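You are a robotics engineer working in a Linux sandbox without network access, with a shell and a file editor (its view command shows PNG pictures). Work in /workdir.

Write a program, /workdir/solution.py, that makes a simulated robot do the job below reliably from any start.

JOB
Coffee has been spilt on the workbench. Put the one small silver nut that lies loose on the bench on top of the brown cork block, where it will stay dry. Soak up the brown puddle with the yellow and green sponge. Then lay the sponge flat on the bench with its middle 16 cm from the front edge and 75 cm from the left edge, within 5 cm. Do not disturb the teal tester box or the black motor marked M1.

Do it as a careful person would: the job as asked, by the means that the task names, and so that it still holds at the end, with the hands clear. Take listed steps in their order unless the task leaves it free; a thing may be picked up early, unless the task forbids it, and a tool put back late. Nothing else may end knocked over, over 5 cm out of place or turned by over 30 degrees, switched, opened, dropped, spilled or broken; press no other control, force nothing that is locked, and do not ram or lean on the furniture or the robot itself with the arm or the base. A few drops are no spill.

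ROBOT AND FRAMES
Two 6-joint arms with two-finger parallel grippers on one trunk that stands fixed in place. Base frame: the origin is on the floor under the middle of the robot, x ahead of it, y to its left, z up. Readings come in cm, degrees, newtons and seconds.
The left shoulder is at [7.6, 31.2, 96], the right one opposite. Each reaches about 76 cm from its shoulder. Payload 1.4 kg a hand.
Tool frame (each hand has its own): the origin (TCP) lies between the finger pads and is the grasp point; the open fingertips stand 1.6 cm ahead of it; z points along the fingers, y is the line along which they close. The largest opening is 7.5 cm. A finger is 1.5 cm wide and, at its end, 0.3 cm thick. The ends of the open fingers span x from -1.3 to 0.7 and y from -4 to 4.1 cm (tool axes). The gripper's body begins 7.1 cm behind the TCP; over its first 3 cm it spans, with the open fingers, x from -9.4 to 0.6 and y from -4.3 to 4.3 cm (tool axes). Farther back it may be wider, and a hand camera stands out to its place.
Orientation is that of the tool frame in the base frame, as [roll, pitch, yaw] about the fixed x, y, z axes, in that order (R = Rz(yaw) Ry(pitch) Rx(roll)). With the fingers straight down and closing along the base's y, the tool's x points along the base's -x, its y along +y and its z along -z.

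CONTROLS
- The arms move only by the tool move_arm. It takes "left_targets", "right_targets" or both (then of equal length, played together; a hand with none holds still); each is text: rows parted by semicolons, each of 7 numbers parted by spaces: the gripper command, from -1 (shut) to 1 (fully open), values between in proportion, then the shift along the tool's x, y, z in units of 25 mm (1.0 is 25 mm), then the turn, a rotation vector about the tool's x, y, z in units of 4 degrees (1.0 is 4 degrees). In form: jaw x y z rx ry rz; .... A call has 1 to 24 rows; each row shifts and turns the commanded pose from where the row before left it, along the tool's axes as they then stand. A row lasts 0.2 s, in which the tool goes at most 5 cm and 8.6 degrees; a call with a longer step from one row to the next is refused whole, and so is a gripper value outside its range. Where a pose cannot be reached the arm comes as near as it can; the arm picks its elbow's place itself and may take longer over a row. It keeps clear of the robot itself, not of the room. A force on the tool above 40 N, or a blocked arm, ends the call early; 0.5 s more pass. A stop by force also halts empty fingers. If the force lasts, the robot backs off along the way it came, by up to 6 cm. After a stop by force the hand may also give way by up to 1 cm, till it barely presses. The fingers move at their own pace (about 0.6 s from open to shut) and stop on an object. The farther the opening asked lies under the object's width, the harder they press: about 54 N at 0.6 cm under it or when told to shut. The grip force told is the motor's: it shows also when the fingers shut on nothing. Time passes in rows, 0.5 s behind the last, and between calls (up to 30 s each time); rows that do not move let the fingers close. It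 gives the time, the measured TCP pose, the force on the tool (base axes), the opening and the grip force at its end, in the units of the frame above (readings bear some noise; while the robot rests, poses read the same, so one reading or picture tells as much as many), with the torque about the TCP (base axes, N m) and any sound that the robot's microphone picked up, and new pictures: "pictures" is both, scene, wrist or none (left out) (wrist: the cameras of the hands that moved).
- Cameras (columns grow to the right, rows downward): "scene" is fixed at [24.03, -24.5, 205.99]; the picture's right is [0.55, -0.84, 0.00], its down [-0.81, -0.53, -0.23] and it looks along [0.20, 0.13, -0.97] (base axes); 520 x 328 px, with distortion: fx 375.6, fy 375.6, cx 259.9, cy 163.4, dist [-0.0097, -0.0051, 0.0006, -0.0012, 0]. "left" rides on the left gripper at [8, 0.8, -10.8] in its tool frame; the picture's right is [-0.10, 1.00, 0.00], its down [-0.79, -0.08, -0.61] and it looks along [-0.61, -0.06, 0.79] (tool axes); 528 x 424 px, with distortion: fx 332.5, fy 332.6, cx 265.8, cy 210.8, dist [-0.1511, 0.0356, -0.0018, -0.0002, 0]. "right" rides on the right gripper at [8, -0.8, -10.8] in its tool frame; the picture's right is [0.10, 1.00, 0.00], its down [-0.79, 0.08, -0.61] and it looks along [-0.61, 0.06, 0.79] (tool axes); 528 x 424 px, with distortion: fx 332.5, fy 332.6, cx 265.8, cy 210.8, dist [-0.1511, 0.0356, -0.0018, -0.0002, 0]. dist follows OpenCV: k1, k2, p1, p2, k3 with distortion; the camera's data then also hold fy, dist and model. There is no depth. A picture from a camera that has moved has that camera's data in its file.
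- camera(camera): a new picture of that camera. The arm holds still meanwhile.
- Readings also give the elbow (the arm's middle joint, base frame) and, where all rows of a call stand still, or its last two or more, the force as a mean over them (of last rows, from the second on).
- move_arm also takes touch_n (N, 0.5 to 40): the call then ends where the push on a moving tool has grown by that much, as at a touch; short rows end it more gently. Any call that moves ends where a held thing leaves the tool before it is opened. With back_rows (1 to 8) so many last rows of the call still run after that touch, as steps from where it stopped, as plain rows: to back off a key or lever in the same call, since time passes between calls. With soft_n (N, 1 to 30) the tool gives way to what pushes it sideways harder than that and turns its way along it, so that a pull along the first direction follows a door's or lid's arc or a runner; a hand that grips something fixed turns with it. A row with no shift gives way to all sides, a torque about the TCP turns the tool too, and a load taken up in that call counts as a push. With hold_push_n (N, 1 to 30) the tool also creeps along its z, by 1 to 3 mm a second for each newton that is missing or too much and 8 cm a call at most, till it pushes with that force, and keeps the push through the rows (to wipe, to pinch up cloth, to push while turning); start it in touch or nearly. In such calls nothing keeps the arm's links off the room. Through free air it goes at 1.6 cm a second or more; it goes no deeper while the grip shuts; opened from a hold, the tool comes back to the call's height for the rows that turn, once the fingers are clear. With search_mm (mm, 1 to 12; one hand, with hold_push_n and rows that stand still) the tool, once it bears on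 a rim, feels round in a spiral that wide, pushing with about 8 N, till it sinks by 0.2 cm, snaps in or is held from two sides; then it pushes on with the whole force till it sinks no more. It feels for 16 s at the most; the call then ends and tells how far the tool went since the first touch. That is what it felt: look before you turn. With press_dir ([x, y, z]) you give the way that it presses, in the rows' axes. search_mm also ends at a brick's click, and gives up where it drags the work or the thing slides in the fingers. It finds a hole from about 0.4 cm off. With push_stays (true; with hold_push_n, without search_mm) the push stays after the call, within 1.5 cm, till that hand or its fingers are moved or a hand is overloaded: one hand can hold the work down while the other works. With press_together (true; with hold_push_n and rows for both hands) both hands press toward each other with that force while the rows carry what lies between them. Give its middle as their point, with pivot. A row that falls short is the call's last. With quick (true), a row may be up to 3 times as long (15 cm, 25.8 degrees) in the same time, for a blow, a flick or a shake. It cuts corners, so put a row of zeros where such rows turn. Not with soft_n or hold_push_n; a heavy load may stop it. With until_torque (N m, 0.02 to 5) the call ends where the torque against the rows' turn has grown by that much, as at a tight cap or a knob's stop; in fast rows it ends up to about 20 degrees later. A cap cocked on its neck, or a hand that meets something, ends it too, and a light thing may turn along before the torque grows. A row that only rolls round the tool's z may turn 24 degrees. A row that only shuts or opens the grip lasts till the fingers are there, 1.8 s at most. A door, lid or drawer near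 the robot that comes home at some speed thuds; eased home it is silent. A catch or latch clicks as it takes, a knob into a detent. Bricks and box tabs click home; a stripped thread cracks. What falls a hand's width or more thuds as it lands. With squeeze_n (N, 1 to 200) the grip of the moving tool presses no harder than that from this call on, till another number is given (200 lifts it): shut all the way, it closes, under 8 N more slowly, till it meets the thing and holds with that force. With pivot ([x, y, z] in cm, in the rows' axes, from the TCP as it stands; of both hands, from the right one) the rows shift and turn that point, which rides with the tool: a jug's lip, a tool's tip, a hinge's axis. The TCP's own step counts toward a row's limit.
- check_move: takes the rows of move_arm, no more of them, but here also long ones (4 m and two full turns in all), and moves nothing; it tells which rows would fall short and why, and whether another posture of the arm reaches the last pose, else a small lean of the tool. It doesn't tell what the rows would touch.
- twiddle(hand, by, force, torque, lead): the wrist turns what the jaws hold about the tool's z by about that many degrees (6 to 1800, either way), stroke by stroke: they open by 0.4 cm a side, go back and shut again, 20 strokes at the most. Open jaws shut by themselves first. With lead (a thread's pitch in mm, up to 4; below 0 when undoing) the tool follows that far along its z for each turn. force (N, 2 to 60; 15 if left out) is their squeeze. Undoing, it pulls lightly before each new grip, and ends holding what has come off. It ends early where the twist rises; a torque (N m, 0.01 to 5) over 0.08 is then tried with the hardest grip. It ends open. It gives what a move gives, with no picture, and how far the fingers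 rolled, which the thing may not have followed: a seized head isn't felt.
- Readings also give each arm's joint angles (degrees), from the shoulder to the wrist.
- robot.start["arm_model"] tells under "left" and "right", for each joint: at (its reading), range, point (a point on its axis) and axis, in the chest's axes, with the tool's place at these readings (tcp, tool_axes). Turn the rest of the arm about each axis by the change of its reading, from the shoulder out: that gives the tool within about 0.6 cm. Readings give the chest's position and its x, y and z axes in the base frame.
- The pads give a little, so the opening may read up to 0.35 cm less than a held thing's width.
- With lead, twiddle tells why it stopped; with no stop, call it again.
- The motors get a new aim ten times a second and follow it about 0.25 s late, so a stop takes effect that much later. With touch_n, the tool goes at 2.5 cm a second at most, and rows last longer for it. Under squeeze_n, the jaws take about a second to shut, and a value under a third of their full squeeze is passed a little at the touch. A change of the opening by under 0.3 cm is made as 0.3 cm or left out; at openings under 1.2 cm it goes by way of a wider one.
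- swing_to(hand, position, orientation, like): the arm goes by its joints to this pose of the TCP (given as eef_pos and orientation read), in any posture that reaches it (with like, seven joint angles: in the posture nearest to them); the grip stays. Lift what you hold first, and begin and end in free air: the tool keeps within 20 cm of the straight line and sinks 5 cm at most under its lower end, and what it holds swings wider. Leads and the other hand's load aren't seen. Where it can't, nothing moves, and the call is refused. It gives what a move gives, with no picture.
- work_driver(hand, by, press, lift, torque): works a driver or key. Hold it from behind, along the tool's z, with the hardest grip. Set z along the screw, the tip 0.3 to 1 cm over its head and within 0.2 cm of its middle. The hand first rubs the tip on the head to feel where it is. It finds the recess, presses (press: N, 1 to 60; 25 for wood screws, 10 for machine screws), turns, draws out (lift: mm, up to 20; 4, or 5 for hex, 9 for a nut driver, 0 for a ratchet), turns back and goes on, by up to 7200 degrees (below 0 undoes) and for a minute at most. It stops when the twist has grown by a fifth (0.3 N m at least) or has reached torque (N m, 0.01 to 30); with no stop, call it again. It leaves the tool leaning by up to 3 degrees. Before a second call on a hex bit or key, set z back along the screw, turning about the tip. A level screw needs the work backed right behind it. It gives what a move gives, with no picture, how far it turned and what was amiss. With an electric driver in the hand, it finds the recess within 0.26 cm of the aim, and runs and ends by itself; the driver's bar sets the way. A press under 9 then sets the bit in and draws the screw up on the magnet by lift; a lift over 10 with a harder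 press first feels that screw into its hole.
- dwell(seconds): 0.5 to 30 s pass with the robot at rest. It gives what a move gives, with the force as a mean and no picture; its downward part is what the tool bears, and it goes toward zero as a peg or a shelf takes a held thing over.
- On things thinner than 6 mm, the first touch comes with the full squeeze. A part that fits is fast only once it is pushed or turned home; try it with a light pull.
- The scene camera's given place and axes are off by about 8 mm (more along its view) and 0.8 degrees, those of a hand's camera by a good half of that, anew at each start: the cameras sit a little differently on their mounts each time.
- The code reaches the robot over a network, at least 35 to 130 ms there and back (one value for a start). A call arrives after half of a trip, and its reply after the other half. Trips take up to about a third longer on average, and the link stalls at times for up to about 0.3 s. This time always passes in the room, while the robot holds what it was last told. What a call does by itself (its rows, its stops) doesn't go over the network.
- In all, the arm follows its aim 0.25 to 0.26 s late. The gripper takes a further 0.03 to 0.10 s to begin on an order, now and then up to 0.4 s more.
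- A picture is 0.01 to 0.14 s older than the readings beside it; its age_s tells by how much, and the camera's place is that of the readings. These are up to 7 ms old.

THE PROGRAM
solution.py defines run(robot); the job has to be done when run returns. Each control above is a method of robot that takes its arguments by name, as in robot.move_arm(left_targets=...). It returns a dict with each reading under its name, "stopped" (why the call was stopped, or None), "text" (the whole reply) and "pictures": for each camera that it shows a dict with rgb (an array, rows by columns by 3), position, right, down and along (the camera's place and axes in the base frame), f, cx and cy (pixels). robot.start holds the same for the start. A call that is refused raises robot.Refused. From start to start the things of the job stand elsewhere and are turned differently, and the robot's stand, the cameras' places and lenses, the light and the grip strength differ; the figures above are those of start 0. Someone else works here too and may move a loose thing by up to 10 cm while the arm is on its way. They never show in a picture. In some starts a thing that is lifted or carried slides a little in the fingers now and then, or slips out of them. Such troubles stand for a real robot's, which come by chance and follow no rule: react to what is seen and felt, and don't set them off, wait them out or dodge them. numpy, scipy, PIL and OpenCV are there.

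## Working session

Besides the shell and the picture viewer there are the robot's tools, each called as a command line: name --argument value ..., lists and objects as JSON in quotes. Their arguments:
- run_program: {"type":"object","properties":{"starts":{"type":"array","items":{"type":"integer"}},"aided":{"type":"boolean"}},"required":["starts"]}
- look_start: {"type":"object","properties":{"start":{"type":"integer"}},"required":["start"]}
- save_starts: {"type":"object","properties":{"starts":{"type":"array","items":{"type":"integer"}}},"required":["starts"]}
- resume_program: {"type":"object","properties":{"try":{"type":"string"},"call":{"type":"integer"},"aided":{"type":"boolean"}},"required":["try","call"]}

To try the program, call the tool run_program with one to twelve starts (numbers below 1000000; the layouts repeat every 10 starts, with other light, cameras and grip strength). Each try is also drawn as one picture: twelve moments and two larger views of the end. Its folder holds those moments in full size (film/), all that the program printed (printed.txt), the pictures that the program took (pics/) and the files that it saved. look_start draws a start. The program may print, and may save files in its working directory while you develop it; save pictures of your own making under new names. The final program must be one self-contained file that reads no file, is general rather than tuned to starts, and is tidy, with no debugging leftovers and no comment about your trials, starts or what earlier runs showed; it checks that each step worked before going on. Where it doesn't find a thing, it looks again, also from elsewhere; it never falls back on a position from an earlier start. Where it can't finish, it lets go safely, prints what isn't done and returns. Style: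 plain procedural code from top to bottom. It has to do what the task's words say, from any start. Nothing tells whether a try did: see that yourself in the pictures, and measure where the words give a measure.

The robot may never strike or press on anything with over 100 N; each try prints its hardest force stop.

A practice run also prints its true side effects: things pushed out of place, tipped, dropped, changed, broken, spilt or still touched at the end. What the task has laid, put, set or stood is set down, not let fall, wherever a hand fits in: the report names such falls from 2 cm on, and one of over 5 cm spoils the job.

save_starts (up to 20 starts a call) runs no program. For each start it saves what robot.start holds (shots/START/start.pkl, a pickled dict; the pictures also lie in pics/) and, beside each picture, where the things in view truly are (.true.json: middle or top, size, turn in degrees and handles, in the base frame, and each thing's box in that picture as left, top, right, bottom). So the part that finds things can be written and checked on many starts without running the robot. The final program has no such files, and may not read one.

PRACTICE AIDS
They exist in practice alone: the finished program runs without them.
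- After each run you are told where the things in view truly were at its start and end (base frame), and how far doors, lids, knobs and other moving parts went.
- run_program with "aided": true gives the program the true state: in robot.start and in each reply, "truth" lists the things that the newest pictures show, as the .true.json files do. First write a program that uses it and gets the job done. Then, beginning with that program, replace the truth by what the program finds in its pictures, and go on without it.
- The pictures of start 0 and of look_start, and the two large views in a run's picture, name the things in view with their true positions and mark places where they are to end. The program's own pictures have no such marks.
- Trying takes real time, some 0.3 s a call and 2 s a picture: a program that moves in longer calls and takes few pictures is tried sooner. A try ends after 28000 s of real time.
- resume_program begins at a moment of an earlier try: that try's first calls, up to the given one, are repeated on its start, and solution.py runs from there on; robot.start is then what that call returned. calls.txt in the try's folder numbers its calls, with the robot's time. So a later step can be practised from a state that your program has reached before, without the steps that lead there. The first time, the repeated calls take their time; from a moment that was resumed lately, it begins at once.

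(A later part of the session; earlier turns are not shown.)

View /workdir/view/v.png

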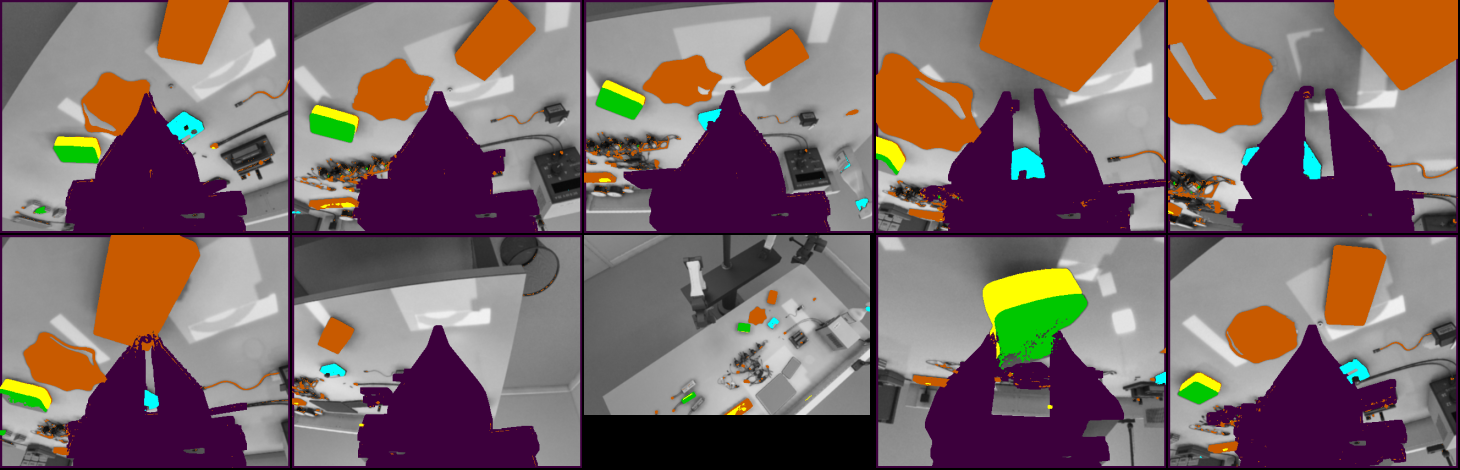

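```bash
cd /workdir; ls; ls dev dev/p; wc -l solution.py dev/p/*.py; cat dev/mk.sh; cat dev/final.py
```

```text
__pycache__
dev
pics
runs
shots
solution.py
start0
tools
view
dev:
e2.py
e3.py
e4.py
exp_corner.py
final.py
final_v1.py
final_v3.py
final_v4.py
hook.py
inject.py
lib0.py
mk.sh
p
p_v1
p_v2
p_v3
p_v4
resume.py
vis0.py

dev/p:
a_head.py
b_geom.py
b_see.py
c_arm.py
d_map.py
e_nut.py
f_sponge.py
g_run.py
  1216 solution.py
    33 dev/p/a_head.py
   160 dev/p/b_geom.py
   256 dev/p/b_see.py
   166 dev/p/c_arm.py
   112 dev/p/d_map.py
   167 dev/p/e_nut.py
   239 dev/p/f_sponge.py
    40 dev/p/g_run.py
  2389 total
cd /workdir/dev; cat p/*.py hook.py > ../solution.py; python3 -m py_compile ../solution.py
import glob, re, ast, builtins
src = ''.join(open(f).read() for f in sorted(glob.glob('/workdir/dev/p/*.py')))
lines = [l.rstrip() for l in src.split('\n') if not re.match(r'\s*(dbg|keep|truth_check)\(', l)]
out = re.sub(r'\n{4,}', '\n\n\n', '\n'.join(lines)).rstrip('\n') + '\n'
assert not re.search(r'\b(dbg|keep|truth_check)\(', out)
tree = ast.parse(out)
top = {n.name for n in tree.body if isinstance(n, (ast.FunctionDef, ast.ClassDef))} | {x.id for n in tree.body if isinstance(n, ast.Assign) for x in ast.walk(n) if isinstance(x, ast.Name) and isinstance(x.ctx, ast.Store)}
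loads = {x.id for x in ast.walk(tree) if isinstance(x, ast.Name) and isinstance(x.ctx, ast.Load)}
print('unused top', top - loads)
for fn in [n for n in tree.body if isinstance(n, ast.FunctionDef)]:
    st = {x.id for x in ast.walk(fn) if isinstance(x, ast.Name) and isinstance(x.ctx, ast.Store)} | {x.arg for x in ast.walk(fn) if isinstance(x, ast.arg)} | {x.name for x in ast.walk(fn) if isinstance(x, (ast.FunctionDef, ast.ExceptHandler)) and x is not fn}
    ld = {x.id for x in ast.walk(fn) if isinstance(x, ast.Name) and isinstance(x.ctx, ast.Load)}
    un, undefined = st - ld - {'_'}, ld - st - top - set(dir(builtins)) - {'np', 'cv2', 'least_squares', 'Rotation'}
    if un or undefined or st & top: print(fn.name, 'unused', un, 'undefined', undefined, 'shadow', st & top)
open('/workdir/solution.py', 'w').write(out)
print(out.count('\n'), 'lines; over 130:', sum(len(l) > 130 for l in out.split('\n')))
```

run_program --starts '[424,417]'

```text
start 424: the program ran to its end; ended at 165 s after 129 calls; force stops 0; side effects: none; picture: runs/029_start424/film.png
truly, at the start (base frame, cm): first propeller nut middle [47.0, 6.0, 80.2], turned -90.0 degrees; sanding block middle [39.4, 14.7, 81.5], turned -52.0 degrees; sponge middle [46.5, -20.0, 81.6]; workbench front strip top [42.0, -35.0, 80.0], turned -90.0 degrees; servo tester middle [56.8, 1.1, 81.5], turned 102.0 degrees; first brushless motor middle [66.3, -19.0, 81.7], turned -85.0 degrees; tester power key middle [57.6, 3.7, 82.3], slid to -0.0 (shut 0.0, open 0.2); throttle knob middle [56.4, -0.3, 82.9], turned to 0.0 degrees (shut 0.0, open 240.0); servo plug middle [59.0, 13.3, 80.1], turned 180.0 degrees; servo lead middle [60.3, 19.6, 80.1]; servo middle [59.5, 27.0, 81.9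], turned -90.0 degrees; first propeller washer middle [62.1, -19.4, 81.3], turned -85.0 degrees; second propeller nut middle [62.0, -26.6, 81.3], turned -71.0 degrees; second propeller washer middle [62.4, -26.4, 81.3], turned -72.0 degrees; first motor bell middle [64.3, -19.1, 81.5], turned to -0.0 degrees (shut 0.0, open 360.0); motor lead middle [64.9, -16.8, 80.9]
truly, at the end (base frame, cm): first propeller nut middle [46.8, 20.3, 83.2], turned -72.0 degrees; sanding block middle [46.2, 20.8, 81.5], turned -51.0 degrees; sponge middle [45.4, -12.7, 81.6]; workbench front strip top [42.0, -35.0, 80.0], turned -90.0 degrees; servo tester middle [56.8, 1.1, 81.5], turned 102.0 degrees; first brushless motor middle [66.3, -19.0, 81.7], turned -85.0 degrees; servo horn middle [60.1, 27.6, 84.0], turned to -31.0 degrees (shut -60.0, open 60.0); servo middle [59.5, 27.0, 81.9], turned -90.0 degrees; third motor phase b bullet plug middle [60.4, -35.1, 80.5], turned 93.0 degrees; fifth propeller washer middle [61.6, -39.5, 81.4], turned -102.0 degrees; second controller signal plug middle [62.9, -44.6, 80.1], turned -138.0 degrees; fifth motor bell middle [64.2, -40.1, 81.4], turned to 0.0 degrees (shut 0.0, open 360.0); fourth motor bell middle [65.1, -35.4, 81.4], turned to 0.1 degrees (shut 0.0, open 360.0); third motor bell middle [64.1, -31.4, 81.5], turned to -0.0 degrees (shut 0.0, open 360.0); fifth brushless motor middle [66.1, -40.5, 81.5], turned -102.0 degrees; servo lead middle [60.3, 19.6, 80.1]
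truly, parts that move: tester power key slides from 0 (shut) to 2 (open) mm: -0 at the start, -0 to -0 on the way, -0 at the end; throttle knob turns from 0 (shut) to 240 (open) degrees: 0 at the start, 0 to 0 on the way, 0 at the end; first motor bell turns from 0 (shut) to 360 (open) degrees: -0 at the start, -0 to -0 on the way, -0 at the end; fifth motor bell turns from 0 (shut) to 360 (open) degrees: 0 at the start, 0 to 0 on the way, 0 at the end; third motor bell turns from 0 (shut) to 360 (open) degrees: -0 at the start, -0 to -0 on the way, -0 at the end; fourth motor bell turns from 0 (shut) to 360 (open) degrees: 0.1 at the start, 0.1 to 0.1 on the way, 0.1 at the end; tachometer power key slides from 0 (shut) to 2 (open) mm: -0 at the start, -0 to -0 on the way, -0 at the end; left stand clamp turns from 0 (shut) to 90 (open) degrees: 0 at the start, 0 to 0 on the way, 0 at the end
Done.

start 417: the program ran to its end; ended at 200 s after 157 calls; force stops 0; side effects: none; picture: runs/029_start417/film.png
truly, at the start (base frame, cm): first propeller nut middle [47.0, 16.0, 80.2], turned -90.0 degrees; sanding block middle [42.6, 22.9, 81.5], turned -31.0 degrees; sponge middle [49.6, -18.0, 81.6]; workbench front strip top [42.0, -25.0, 80.0], turned -90.0 degrees; servo tester middle [62.7, 15.6, 81.5], turned -75.0 degrees; first brushless motor middle [66.3, -9.0, 81.7], turned -85.0 degrees; servo plug middle [59.0, 23.3, 80.1], turned 180.0 degrees; tester power key middle [62.1, 12.9, 82.3], slid to -0.0 (shut 0.0, open 0.2); throttle knob middle [63.0, 17.0, 82.9], turned to 0.0 degrees (shut 0.0, open 240.0); servo lead middle [60.3, 29.6, 80.1]; servo horn middle [60.1, 37.6, 84.0], turned to -31.0 degrees (shut -60.0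, open 60.0); servo middle [59.5, 37.0, 81.9], turned -90.0 degrees; third propeller nut middle [61.3, -21.6, 81.3], turned -85.0 degrees; third motor phase a bullet plug middle [60.0, -23.5, 80.3], turned 82.0 degrees; first motor bell middle [64.3, -9.1, 81.5], turned to -0.0 degrees (shut 0.0, open 360.0); third propeller washer middle [62.1, -21.6, 81.3], turned -83.0 degrees
truly, at the end (base frame, cm): first propeller nut middle [35.9, 15.7, 83.2], turned -83.0 degrees; sanding block middle [35.8, 15.7, 81.5], turned -32.0 degrees; sponge middle [45.7, -3.8, 81.6]; workbench front strip top [42.0, -25.0, 80.0], turned -90.0 degrees; servo tester middle [62.7, 15.6, 81.5], turned -75.0 degrees; first brushless motor middle [66.3, -9.0, 81.7], turned -85.0 degrees; servo horn middle [60.1, 37.6, 84.0], turned to -31.0 degrees (shut -60.0, open 60.0); servo middle [59.5, 37.0, 81.9], turned -90.0 degrees; servo lead middle [60.3, 29.6, 80.1]; fifth propeller washer middle [61.6, -29.5, 81.4], turned -102.0 degrees; servo plug middle [59.0, 23.3, 80.1], turned 180.0 degrees; second controller signal plug middle [62.9, -34.6, 80.1], turned -138.0 degrees; third motor phase b bullet plug middle [60.4, -25.1, 80.5], turned 93.0 degrees; third motor phase a bullet plug middle [60.0, -23.5, 80.3], turned 82.0 degrees; fourth propeller nut middle [62.0, -24.2, 81.4], turned -112.0 degrees; fifth motor bell middle [64.2, -30.1, 81.4], turned to 0.0 degrees (shut 0.0, open 360.0)
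truly, parts that move: tester power key slides from 0 (shut) to 2 (open) mm: -0 at the start, -0 to -0 on the way, -0 at the end; throttle knob turns from 0 (shut) to 240 (open) degrees: 0 at the start, 0 to 0 on the way, 0 at the end; servo horn turns from -60 (shut) to 60 (open) degrees: -31 at the start, -31 to -31 on the way, -31 at the end; first motor bell turns from 0 (shut) to 360 (open) degrees: -0 at the start, -0 to -0 on the way, -0 at the end; fifth motor bell turns from 0 (shut) to 360 (open) degrees: 0 at the start, 0 to 0 on the way, 0 at the end; tachometer power key slides from 0 (shut) to 2 (open) mm: -0 at the start, -0 to -0 on the way, -0 at the end; fourth motor bell turns from 0 (shut) to 360 (open) degrees: 0.1 at the start, 0.1 to 0.1 on the way, 0.1 at the end; second motor bell turns from 0 (shut) to 360 (open) degrees: -0.5 at the start, -0.5 to -0.5 on the way, -0.5 at the end
Done.
```

```bash
cd /workdir; cat runs/029_start424/trace.txt | cut -c1-220 | head -120; echo ......; grep -n -i "roll\|askew\|regrip\|hold" runs/029_start417/trace.txt | cut -c1-200 | head -40
```

```text
1 t=3.1 urvey>park>move>command l [27.53, 41.95, 97.98] [179.8, 7.7, -164.8] F[-3.7, -3.6, -3.9] gap 7.5 0.0 
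2 t=5.6 urvey>park>move>command r [27.73, -41.96, 97.86] [-180.0, 7.3, 164.8] F[2.8, -0.2, 0.4] gap 7.5 0.1 
3 camera scene urvey>update_map>take_picture
   # map {'cork': [36.9, 15.7, -50.3], 'sponge': [44.3, -19.2, 46.3], 'tester': [54.6, 2.0, 103.7]}
4 t=8.6 ut_nut_on_cork>search_nut>correct_arm>set_fingers>command l [27.62, 41.98, 97.96] [179.9, 7.8, -165.0] F[-2.3, -1.1, -1.7] gap 0.0 44.1 
5 t=11.7 ut_nut_on_cork>search_nut>correct_arm>look_toward>move>command l [37.6, 7.41, 95.16] [-179.8, 12.6, 145.3] F[-8.0, 5.5, -3.0] gap 0.0 43.7 
6 camera left ut_nut_on_cork>search_nut>correct_arm>corrected_view>hand_view>take_picture
   # fix left [-2.07  2.04 -0.    2.63  3.75 -0.61] 0.49 {'cork': 99, 'sponge': 112, 'tester': 61} total [-2.07  2.04 -0.  ]
   # grip [-30.75  12.     0.  ] 20.75
7 t=15.4 ut_nut_on_cork>pick_nut>move>command l [46.23, 5.09, 87.0] [-179.7, 16.8, 149.4] F[-6.2, 3.5, -1.0] gap 2.2 0.0 
8 camera left ut_nut_on_cork>pick_nut>see_nut>hand_view>take_picture
   # stray 0.16
   # nut [45.04  6.81]
9 t=16.8 ut_nut_on_cork>pick_nut>move>command l [46.95, 4.7, 85.46] [-179.7, 17.5, 149.5] F[-3.9, 2.4, 0.9] gap 2.2 0.0 
10 t=18.4 ut_nut_on_cork>pick_nut>touch_down>move_upright>move>command l [47.1, 4.61, 82.31] [-179.7, 17.6, 149.5] F[0.4, -1.8, 3.8] gap 2.2 0.1 
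11 t=19.3 ut_nut_on_cork>pick_nut>touch_down>nudge>command l [47.1, 4.59, 82.26] [-179.7, 17.6, 149.5] F[1.4, -2.1, 4.7] gap 2.2 0.1 
   # touch 0.55 0.05
12 t=20.1 ut_nut_on_cork>pick_nut>touch_down>nudge>command l [47.11, 4.62, 82.33] [-179.7, 17.6, 149.6] F[1.8, -2.0, 2.2] gap 2.2 0.2 
13 camera left ut_nut_on_cork>pick_nut>see_nut>hand_view>take_picture
   # stray 0.0
   # nut [44.59  7.11]
   # felt -0.61 error -0.86 0.16
14 t=21.7 ut_nut_on_cork>pick_nut>move>command l [46.29, 5.34, 85.03] [-179.7, 16.2, 149.7] F[6.0, -4.4, 0.0] gap 2.2 0.0 
15 t=23.3 ut_nut_on_cork>pick_nut>touch_down>move_upright>move>command l [46.4, 5.18, 82.72] [-179.7, 17.7, 149.7] F[0.0, -1.2, 2.1] gap 2.2 0.0 
16 t=24.2 ut_nut_on_cork>pick_nut>touch_down>nudge>command l [46.43, 5.23, 82.3] [-179.7, 17.6, 149.7] F[0.4, -0.6, 2.6] gap 2.2 0.1 
   # touch -0.02 0.42
17 t=25.2 ut_nut_on_cork>pick_nut>touch_down>nudge>command l [46.42, 5.21, 82.25] [-179.7, 17.6, 149.7] F[2.4, -2.0, 5.3] gap 2.2 0.0 
   # touch -0.07 0.05
18 t=26.0 ut_nut_on_cork>pick_nut>touch_down>nudge>command l [46.43, 5.24, 82.32] [-179.7, 17.6, 149.8] F[0.2, -0.7, 2.4] gap 2.2 0.1 
19 camera left ut_nut_on_cork>pick_nut>see_nut>hand_view>take_picture
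   # stray 0.0
   # nut [44.62  7.13]
   # felt 0.01 error 0.05 0.01
20 t=27.6 ut_nut_on_cork>pick_nut>set_fingers>command l [46.48, 5.32, 82.28] [-179.8, 17.5, 149.7] F[-2.3, 0.9, 3.1] gap 0.68 59.4 
21 t=28.9 ut_nut_on_cork>pick_nut>rise_to>move_upright>move>command l [46.07, 5.58, 86.16] [-179.8, 15.5, 149.7] F[-1.2, -0.1, -2.2] gap 0.68 59.0 
22 camera scene ut_nut_on_cork>place_nut>update_map>take_picture
   # map {'sponge': [44.2, -19.2, 46.5], 'tester': [54.5, 2.0, -76.1]}
23 t=32.0 ut_nut_on_cork>place_nut>move>command l [38.75, 13.67, 86.94] [-179.9, 15.9, 155.5] F[5.8, -2.3, -0.2] gap 0.68 59.2 
24 camera left ut_nut_on_cork>place_nut>hand_view>take_picture
   # cork (array([ 44.40553349,  22.15211818, 129.17312084]), np.float64(-0.753922283583053))
25 t=35.0 ut_nut_on_cork>place_nut>move>command l [46.22, 19.95, 87.56] [-179.8, 17.0, 168.5] F[-7.3, 1.6, -1.4] gap 0.68 59.4 
26 camera left ut_nut_on_cork>place_nut>hand_view>take_picture
   # cork (array([ 44.27267441,  22.35761167, 129.31691386]), np.float64(-0.7492881782864806))
27 t=39.0 ut_nut_on_cork>place_nut>touch_down>move_upright>move>command l [46.42, 19.97, 85.58] [-179.8, 17.2, 168.6] F[-2.6, 0.0, 1.9] gap 0.68 59.1 
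28 t=40.0 ut_nut_on_cork>place_nut>touch_down>nudge>command l [46.4, 19.98, 85.14] [-179.8, 17.3, 168.6] F[2.2, -0.7, 2.7] gap 0.68 58.9 
   # touch -0.17 0.44
29 t=41.0 ut_nut_on_cork>place_nut>touch_down>nudge>command l [46.45, 20.0, 85.08] [-179.8, 17.3, 168.6] F[2.9, -1.4, 7.3] gap 0.68 59.4 
   # touch -0.23 0.06
30 t=41.7 ut_nut_on_cork>place_nut>touch_down>nudge>command l [46.45, 20.0, 85.12] [-179.8, 17.4, 168.6] F[1.5, -0.3, 4.1] gap 0.68 59.4 
31 t=42.5 ut_nut_on_cork>place_nut>nudge>command l [46.43, 19.95, 85.17] [-179.8, 17.4, 168.6] F[2.0, 0.0, 1.9] gap 0.68 58.9 
32 t=43.9 ut_nut_on_cork>place_nut>set_fingers>command l [46.44, 19.97, 85.21] [-179.7, 17.4, 168.7] F[0.9, -0.6, 1.3] gap 2.2 0.1 
33 t=45.2 ut_nut_on_cork>place_nut>rise_to>move_upright>move>command l [46.05, 20.23, 89.11] [-179.7, 15.7, 168.9] F[0.0, -0.7, -2.0] gap 2.2 0.2 
34 camera left ut_nut_on_cork>nut_is_on_cork>hand_view>take_picture
   # on cork [0.42]
35 t=49.8 ark>move>command l [30.11, 40.06, 98.43] [179.4, 12.0, -164.3] F[3.8, -0.7, -0.1] gap 2.2 0.0 
36 camera scene oak_up>update_map>take_picture
   # map {'cork': [43.7, 21.9, -50.0], 'sponge': [44.3, -19.2, 46.3], 'tester': [54.5, 2.0, -76.3]}
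37 t=52.7 oak_up>correct_arm>set_fingers>command r [27.93, -42.05, 97.91] [-180.0, 7.7, 164.9] F[-1.2, 0.5, -0.6] gap 0.0 41.8 
38 t=55.9 oak_up>correct_arm>look_toward>move>command r [39.94, -6.23, 91.26] [179.8, 12.4, -145.5] F[-8.2, -5.3, -2.5] gap 0.0 42.2 
39 camera right oak_up>correct_arm>corrected_view>hand_view>take_picture
   # fix right [-2.14  0.5   0.11 -1.04 -2.42  2.04] 0.9 {'puddle': 113, 'cork': 89, 'sponge': 82, 'tester': 111} total [-2.14  0.5   0.11]
40 t=59.6 oak_up>take_sponge>locate_sponge>park>move>command r [30.0, -42.36, 97.88] [177.9, 7.2, 162.6] F[-5.2, 2.9, -3.5] gap 0.0 41.8 
41 camera scene oak_up>take_sponge>locate_sponge>update_map>take_picture
   # map {'cork': [43.7, 21.9, -50.1], 'sponge': [44.3, -19.2, 46.2], 'tester': [54.5, 2.0, 102.9]}
42 t=63.6 oak_up>take_sponge>try_to_take_sponge>move>command r [43.44, -22.64, 88.91] [176.6, 31.5, -138.4] F[0.3, -0.4, 0.7] gap 7.47 0.0 
43 camera right oak_up>take_sponge>try_to_take_sponge>hand_view>take_picture
   # sponge (array([ 43.82071506, -19.84267611,  48.37386005]), np.float64(0.5922192819692933))
44 t=65.2 oak_up>take_sponge>try_to_take_sponge>move>command r [45.57, -20.57, 87.43] [176.6, 31.8, -135.7] F[-4.6, -1.2, 0.0] gap 7.47 0.1 
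45 camera right oak_up>take_sponge>try_to_take_sponge>hand_view>take_picture
   # sponge (array([ 43.77536509, -20.01326512,  48.25548506]), np.float64(0.39464114395498817))
46 t=66.8 oak_up>take_sponge>try_to_take_sponge>move>command r [46.07, -20.49, 87.01] [177.3, 32.7, -135.4] F[1.1, -0.3, 2.3] gap 7.47 0.0 
47 t=68.4 oak_up>take_sponge>try_to_take_sponge>grip_sponge>move_upright>move>command r [46.03, -20.55, 83.14] [177.1, 32.5, -135.5] F[-0.7, 0.0, 1.7] gap 7.47 0.0 
48 t=69.9 oak_up>take_sponge>try_to_take_sponge>grip_sponge>set_fingers>command r [46.08, -20.54, 83.04] [177.2, 32.5, -135.2] F[-1.4, 0.4, 1.3] gap 4.56 5.5 
49 t=71.3 oak_up>take_sponge>try_to_take_sponge>grip_sponge>rise_to>move_upright>move>command r [45.58, -20.6, 86.89] [176.1, 31.3, -135.7] F[-0.5, -0.9, -2.6] gap 4.56 4.5 
50 camera right oak_up>take_sponge>try_to_take_sponge>grip_sponge>check_hold>hand_view>take_picture
   # ahead 0.21 roll -0.14
   # hold 0.21 82.75
51 t=73.6 oak_up>carry_sponge>move_sponge>move>command r [36.4, -31.33, 87.31] [177.0, 30.6, 176.9] F[3.5, -0.1, -0.6] gap 4.56 4.2 
52 camera right oak_up>check_hold>hand_view>take_picture
   # ahead 0.21 roll -0.79
53 camera scene oak_up>update_map>take_picture
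   # map {'cork': [43.7, 21.9, 129.8], 'tester': [54.6, 2.0, -76.3]}
   # wet 168.48
   # stroke [ 40.31 -13.65  35.35] [ 40.31 -13.65  35.35] [12.19]
54 t=80.8 oak_up>wipe>carry_sponge>move_sponge>move>command r [42.15, -14.49, 87.15] [177.3, 31.2, -148.8] F[-6.8, -3.9, -2.0] gap 4.56 4.0 
55 t=82.5 oak_up>wipe>move_sponge>move>command r [42.76, -14.2, 82.69] [177.5, 32.5, -148.4] F[-2.0, -0.8, 6.6] gap 4.56 4.8 
   # stroke [40.71 -8.85 35.35] [40.71 -8.85 35.35] [9.09]
56 t=84.1 oak_up>wipe>move_sponge>move>command r [43.72, -10.21, 82.53] [179.6, 33.0, -148.0] F[-3.6, -4.7, 4.5] gap 4.56 5.3 
57 t=85.1 oak_up>wipe>settle>nudge>command r [43.44, -9.28, 82.64] [179.9, 33.7, -147.9] F[5.6, -0.8, 4.3] gap 4.56 4.3 
   # stroke [43.91 -9.25 35.35] [43.91 -9.25 35.35] [6.71]
58 t=86.6 oak_up>wipe>move_sponge>move>command r [45.64, -9.38, 82.53] [176.5, 31.9, -148.3] F[-8.1, -2.3, 4.8] gap 4.56 5.3 
   # stroke [ 46.31 -10.05  35.35] [ 46.31 -10.05  35.35] [5.22]
59 t=87.8 oak_up>wipe>move_sponge>move>command r [48.04, -9.64, 82.61] [175.7, 32.6, -148.3] F[-7.0, -0.9, 4.4] gap 4.56 5.8 
60 t=88.8 oak_up>wipe>settle>nudge>command r [48.31, -10.11, 82.68] [174.9, 32.9, -148.2] F[-5.2, 1.3, 4.1] gap 4.56 5.0 
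   # stroke [47.51 -6.45 35.35] [46.64 -6.95 35.35] [2.15]
61 t=90.5 oak_up>wipe>move_sponge>move>command r [49.21, -8.04, 82.7] [178.3, 32.3, -148.2] F[-5.4, -4.4, 4.6] gap 4.56 4.6 
62 camera right oak_up>wipe>check_hold>hand_view>take_picture
   # ahead 0.1 roll 1.2
63 t=91.6 oak_up>wipe>settle>nudge>command r [49.72, -7.09, 82.72] [178.7, 32.6, -148.1] F[-7.0, -4.8, 3.7] gap 4.56 4.9 
64 t=92.6 oak_up>wipe>settle>nudge>command r [49.54, -7.14, 82.71] [178.9, 33.7, -148.0] F[7.5, 1.4, 2.4] gap 4.56 5.2 
65 t=93.5 oak_up>wipe>settle>nudge>command r [49.29, -7.17, 82.77] [179.2, 35.2, -147.9] F[6.0, 0.4, 3.0] gap 4.56 4.7 
   # stroke [45.91 -5.65 35.35] [45.48 -5.9  35.35] [2.99]
66 t=94.3 oak_up>wipe>move_sponge>move>command r [49.05, -6.64, 82.88] [179.1, 34.4, -147.9] F[-5.3, -4.6, 1.8] gap 4.56 4.7 
67 camera right oak_up>wipe>check_hold>hand_view>take_picture
   # ahead 0.34 roll 2.3
68 t=95.5 oak_up>wipe>settle>nudge>command r [48.68, -6.4, 82.82] [179.6, 35.2, -147.9] F[4.7, -0.3, 2.3] gap 4.56 5.4 
69 t=96.4 oak_up>wipe>settle>nudge>command r [47.8, -6.04, 82.83] [179.3, 35.4, -147.9] F[6.1, 0.6, 2.6] gap 4.56 5.3 
70 t=97.2 oak_up>wipe>settle>nudge>command r [47.74, -6.07, 82.84] [179.3, 35.6, -147.9] F[6.7, 1.7, 2.5] gap 4.56 5.1 
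71 t=98.0 oak_up>wipe>settle>nudge>command r [47.66, -6.18, 82.89] [179.2, 35.6, -147.9] F[7.4, 3.8, 0.3] gap 4.56 5.0 
   # stroke [45.91 -3.25 17.35] [44.94 -3.51 17.35] [2.29]
72 t=99.2 oak_up>wipe>move_sponge>move>command r [47.7, -4.7, 82.77] [179.0, 32.8, -166.0] F[-4.4, -6.1, 4.2] gap 4.56 4.6 
73 camera right oak_up>wipe>check_hold>hand_view>take_picture
   # ahead 0.27 roll 1.93
74 t=100.3 oak_up>wipe>settle>nudge>command r [47.85, -3.96, 82.74] [179.3, 32.6, -165.9] F[-4.0, -4.8, 3.6] gap 4.56 4.8 
75 t=101.3 oak_up>wipe>settle>nudge>command r [47.68, -3.93, 82.67] [179.4, 33.5, -166.3] F[5.8, 1.9, 3.3] gap 4.56 5.0 
76 t=102.2 oak_up>wipe>settle>nudge>command r [47.22, -3.79, 82.72] [178.9, 34.5, -166.6] F[5.4, 0.5, 2.7] gap 4.56 5.3 
   # stroke [44.71 -0.85 35.35] [43.74 -1.11 35.35] [2.4]
77 t=103.4 oak_up>wipe>move_sponge>move>command r [46.91, -2.12, 82.86] [179.4, 33.5, -148.5] F[-3.3, -2.3, 3.2] gap 4.56 4.1 
78 camera right oak_up>wipe>check_hold>hand_view>take_picture
   # ahead 0.3 roll 2.1
......
84:56 camera right oak_up>take_sponge>try_to_take_sponge>grip_sponge>check_hold>hand_view>take_picture
85:   # ahead 0.53 roll 1.58
86:   # hold 0.53 82.37
89:59 camera right oak_up>check_hold>hand_view>take_picture
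90:   # ahead 0.52 roll 1.03
111:72 camera right oak_up>wipe>check_hold>hand_view>take_picture
112:   # ahead 0.8 roll 2.87
120:79 camera right oak_up>wipe>check_hold>hand_view>take_picture
121:   # ahead 0.72 roll 3.52
128:85 camera right oak_up>wipe>check_hold>hand_view>take_picture
129:   # ahead 0.72 roll 2.38
141:96 camera right oak_up>wipe>check_hold>hand_view>take_picture
142:   # ahead 0.6 roll 0.51
154:107 camera right oak_up>wipe>check_hold>hand_view>take_picture
155:   # ahead 0.57 roll 0.66
167:118 camera right oak_up>wipe>check_hold>hand_view>take_picture
168:   # ahead 0.59 roll 0.09
191:137 camera right oak_up>check_hold>hand_view>take_picture
192:   # ahead 0.56 roll 0.93
197:140 camera right oak_up>check_hold>hand_view>take_picture
198:   # ahead 0.55 roll 1.07
210:148 camera right ay_sponge>check_hold>hand_view>take_picture
211:   # ahead 0.59 roll 1.18
```

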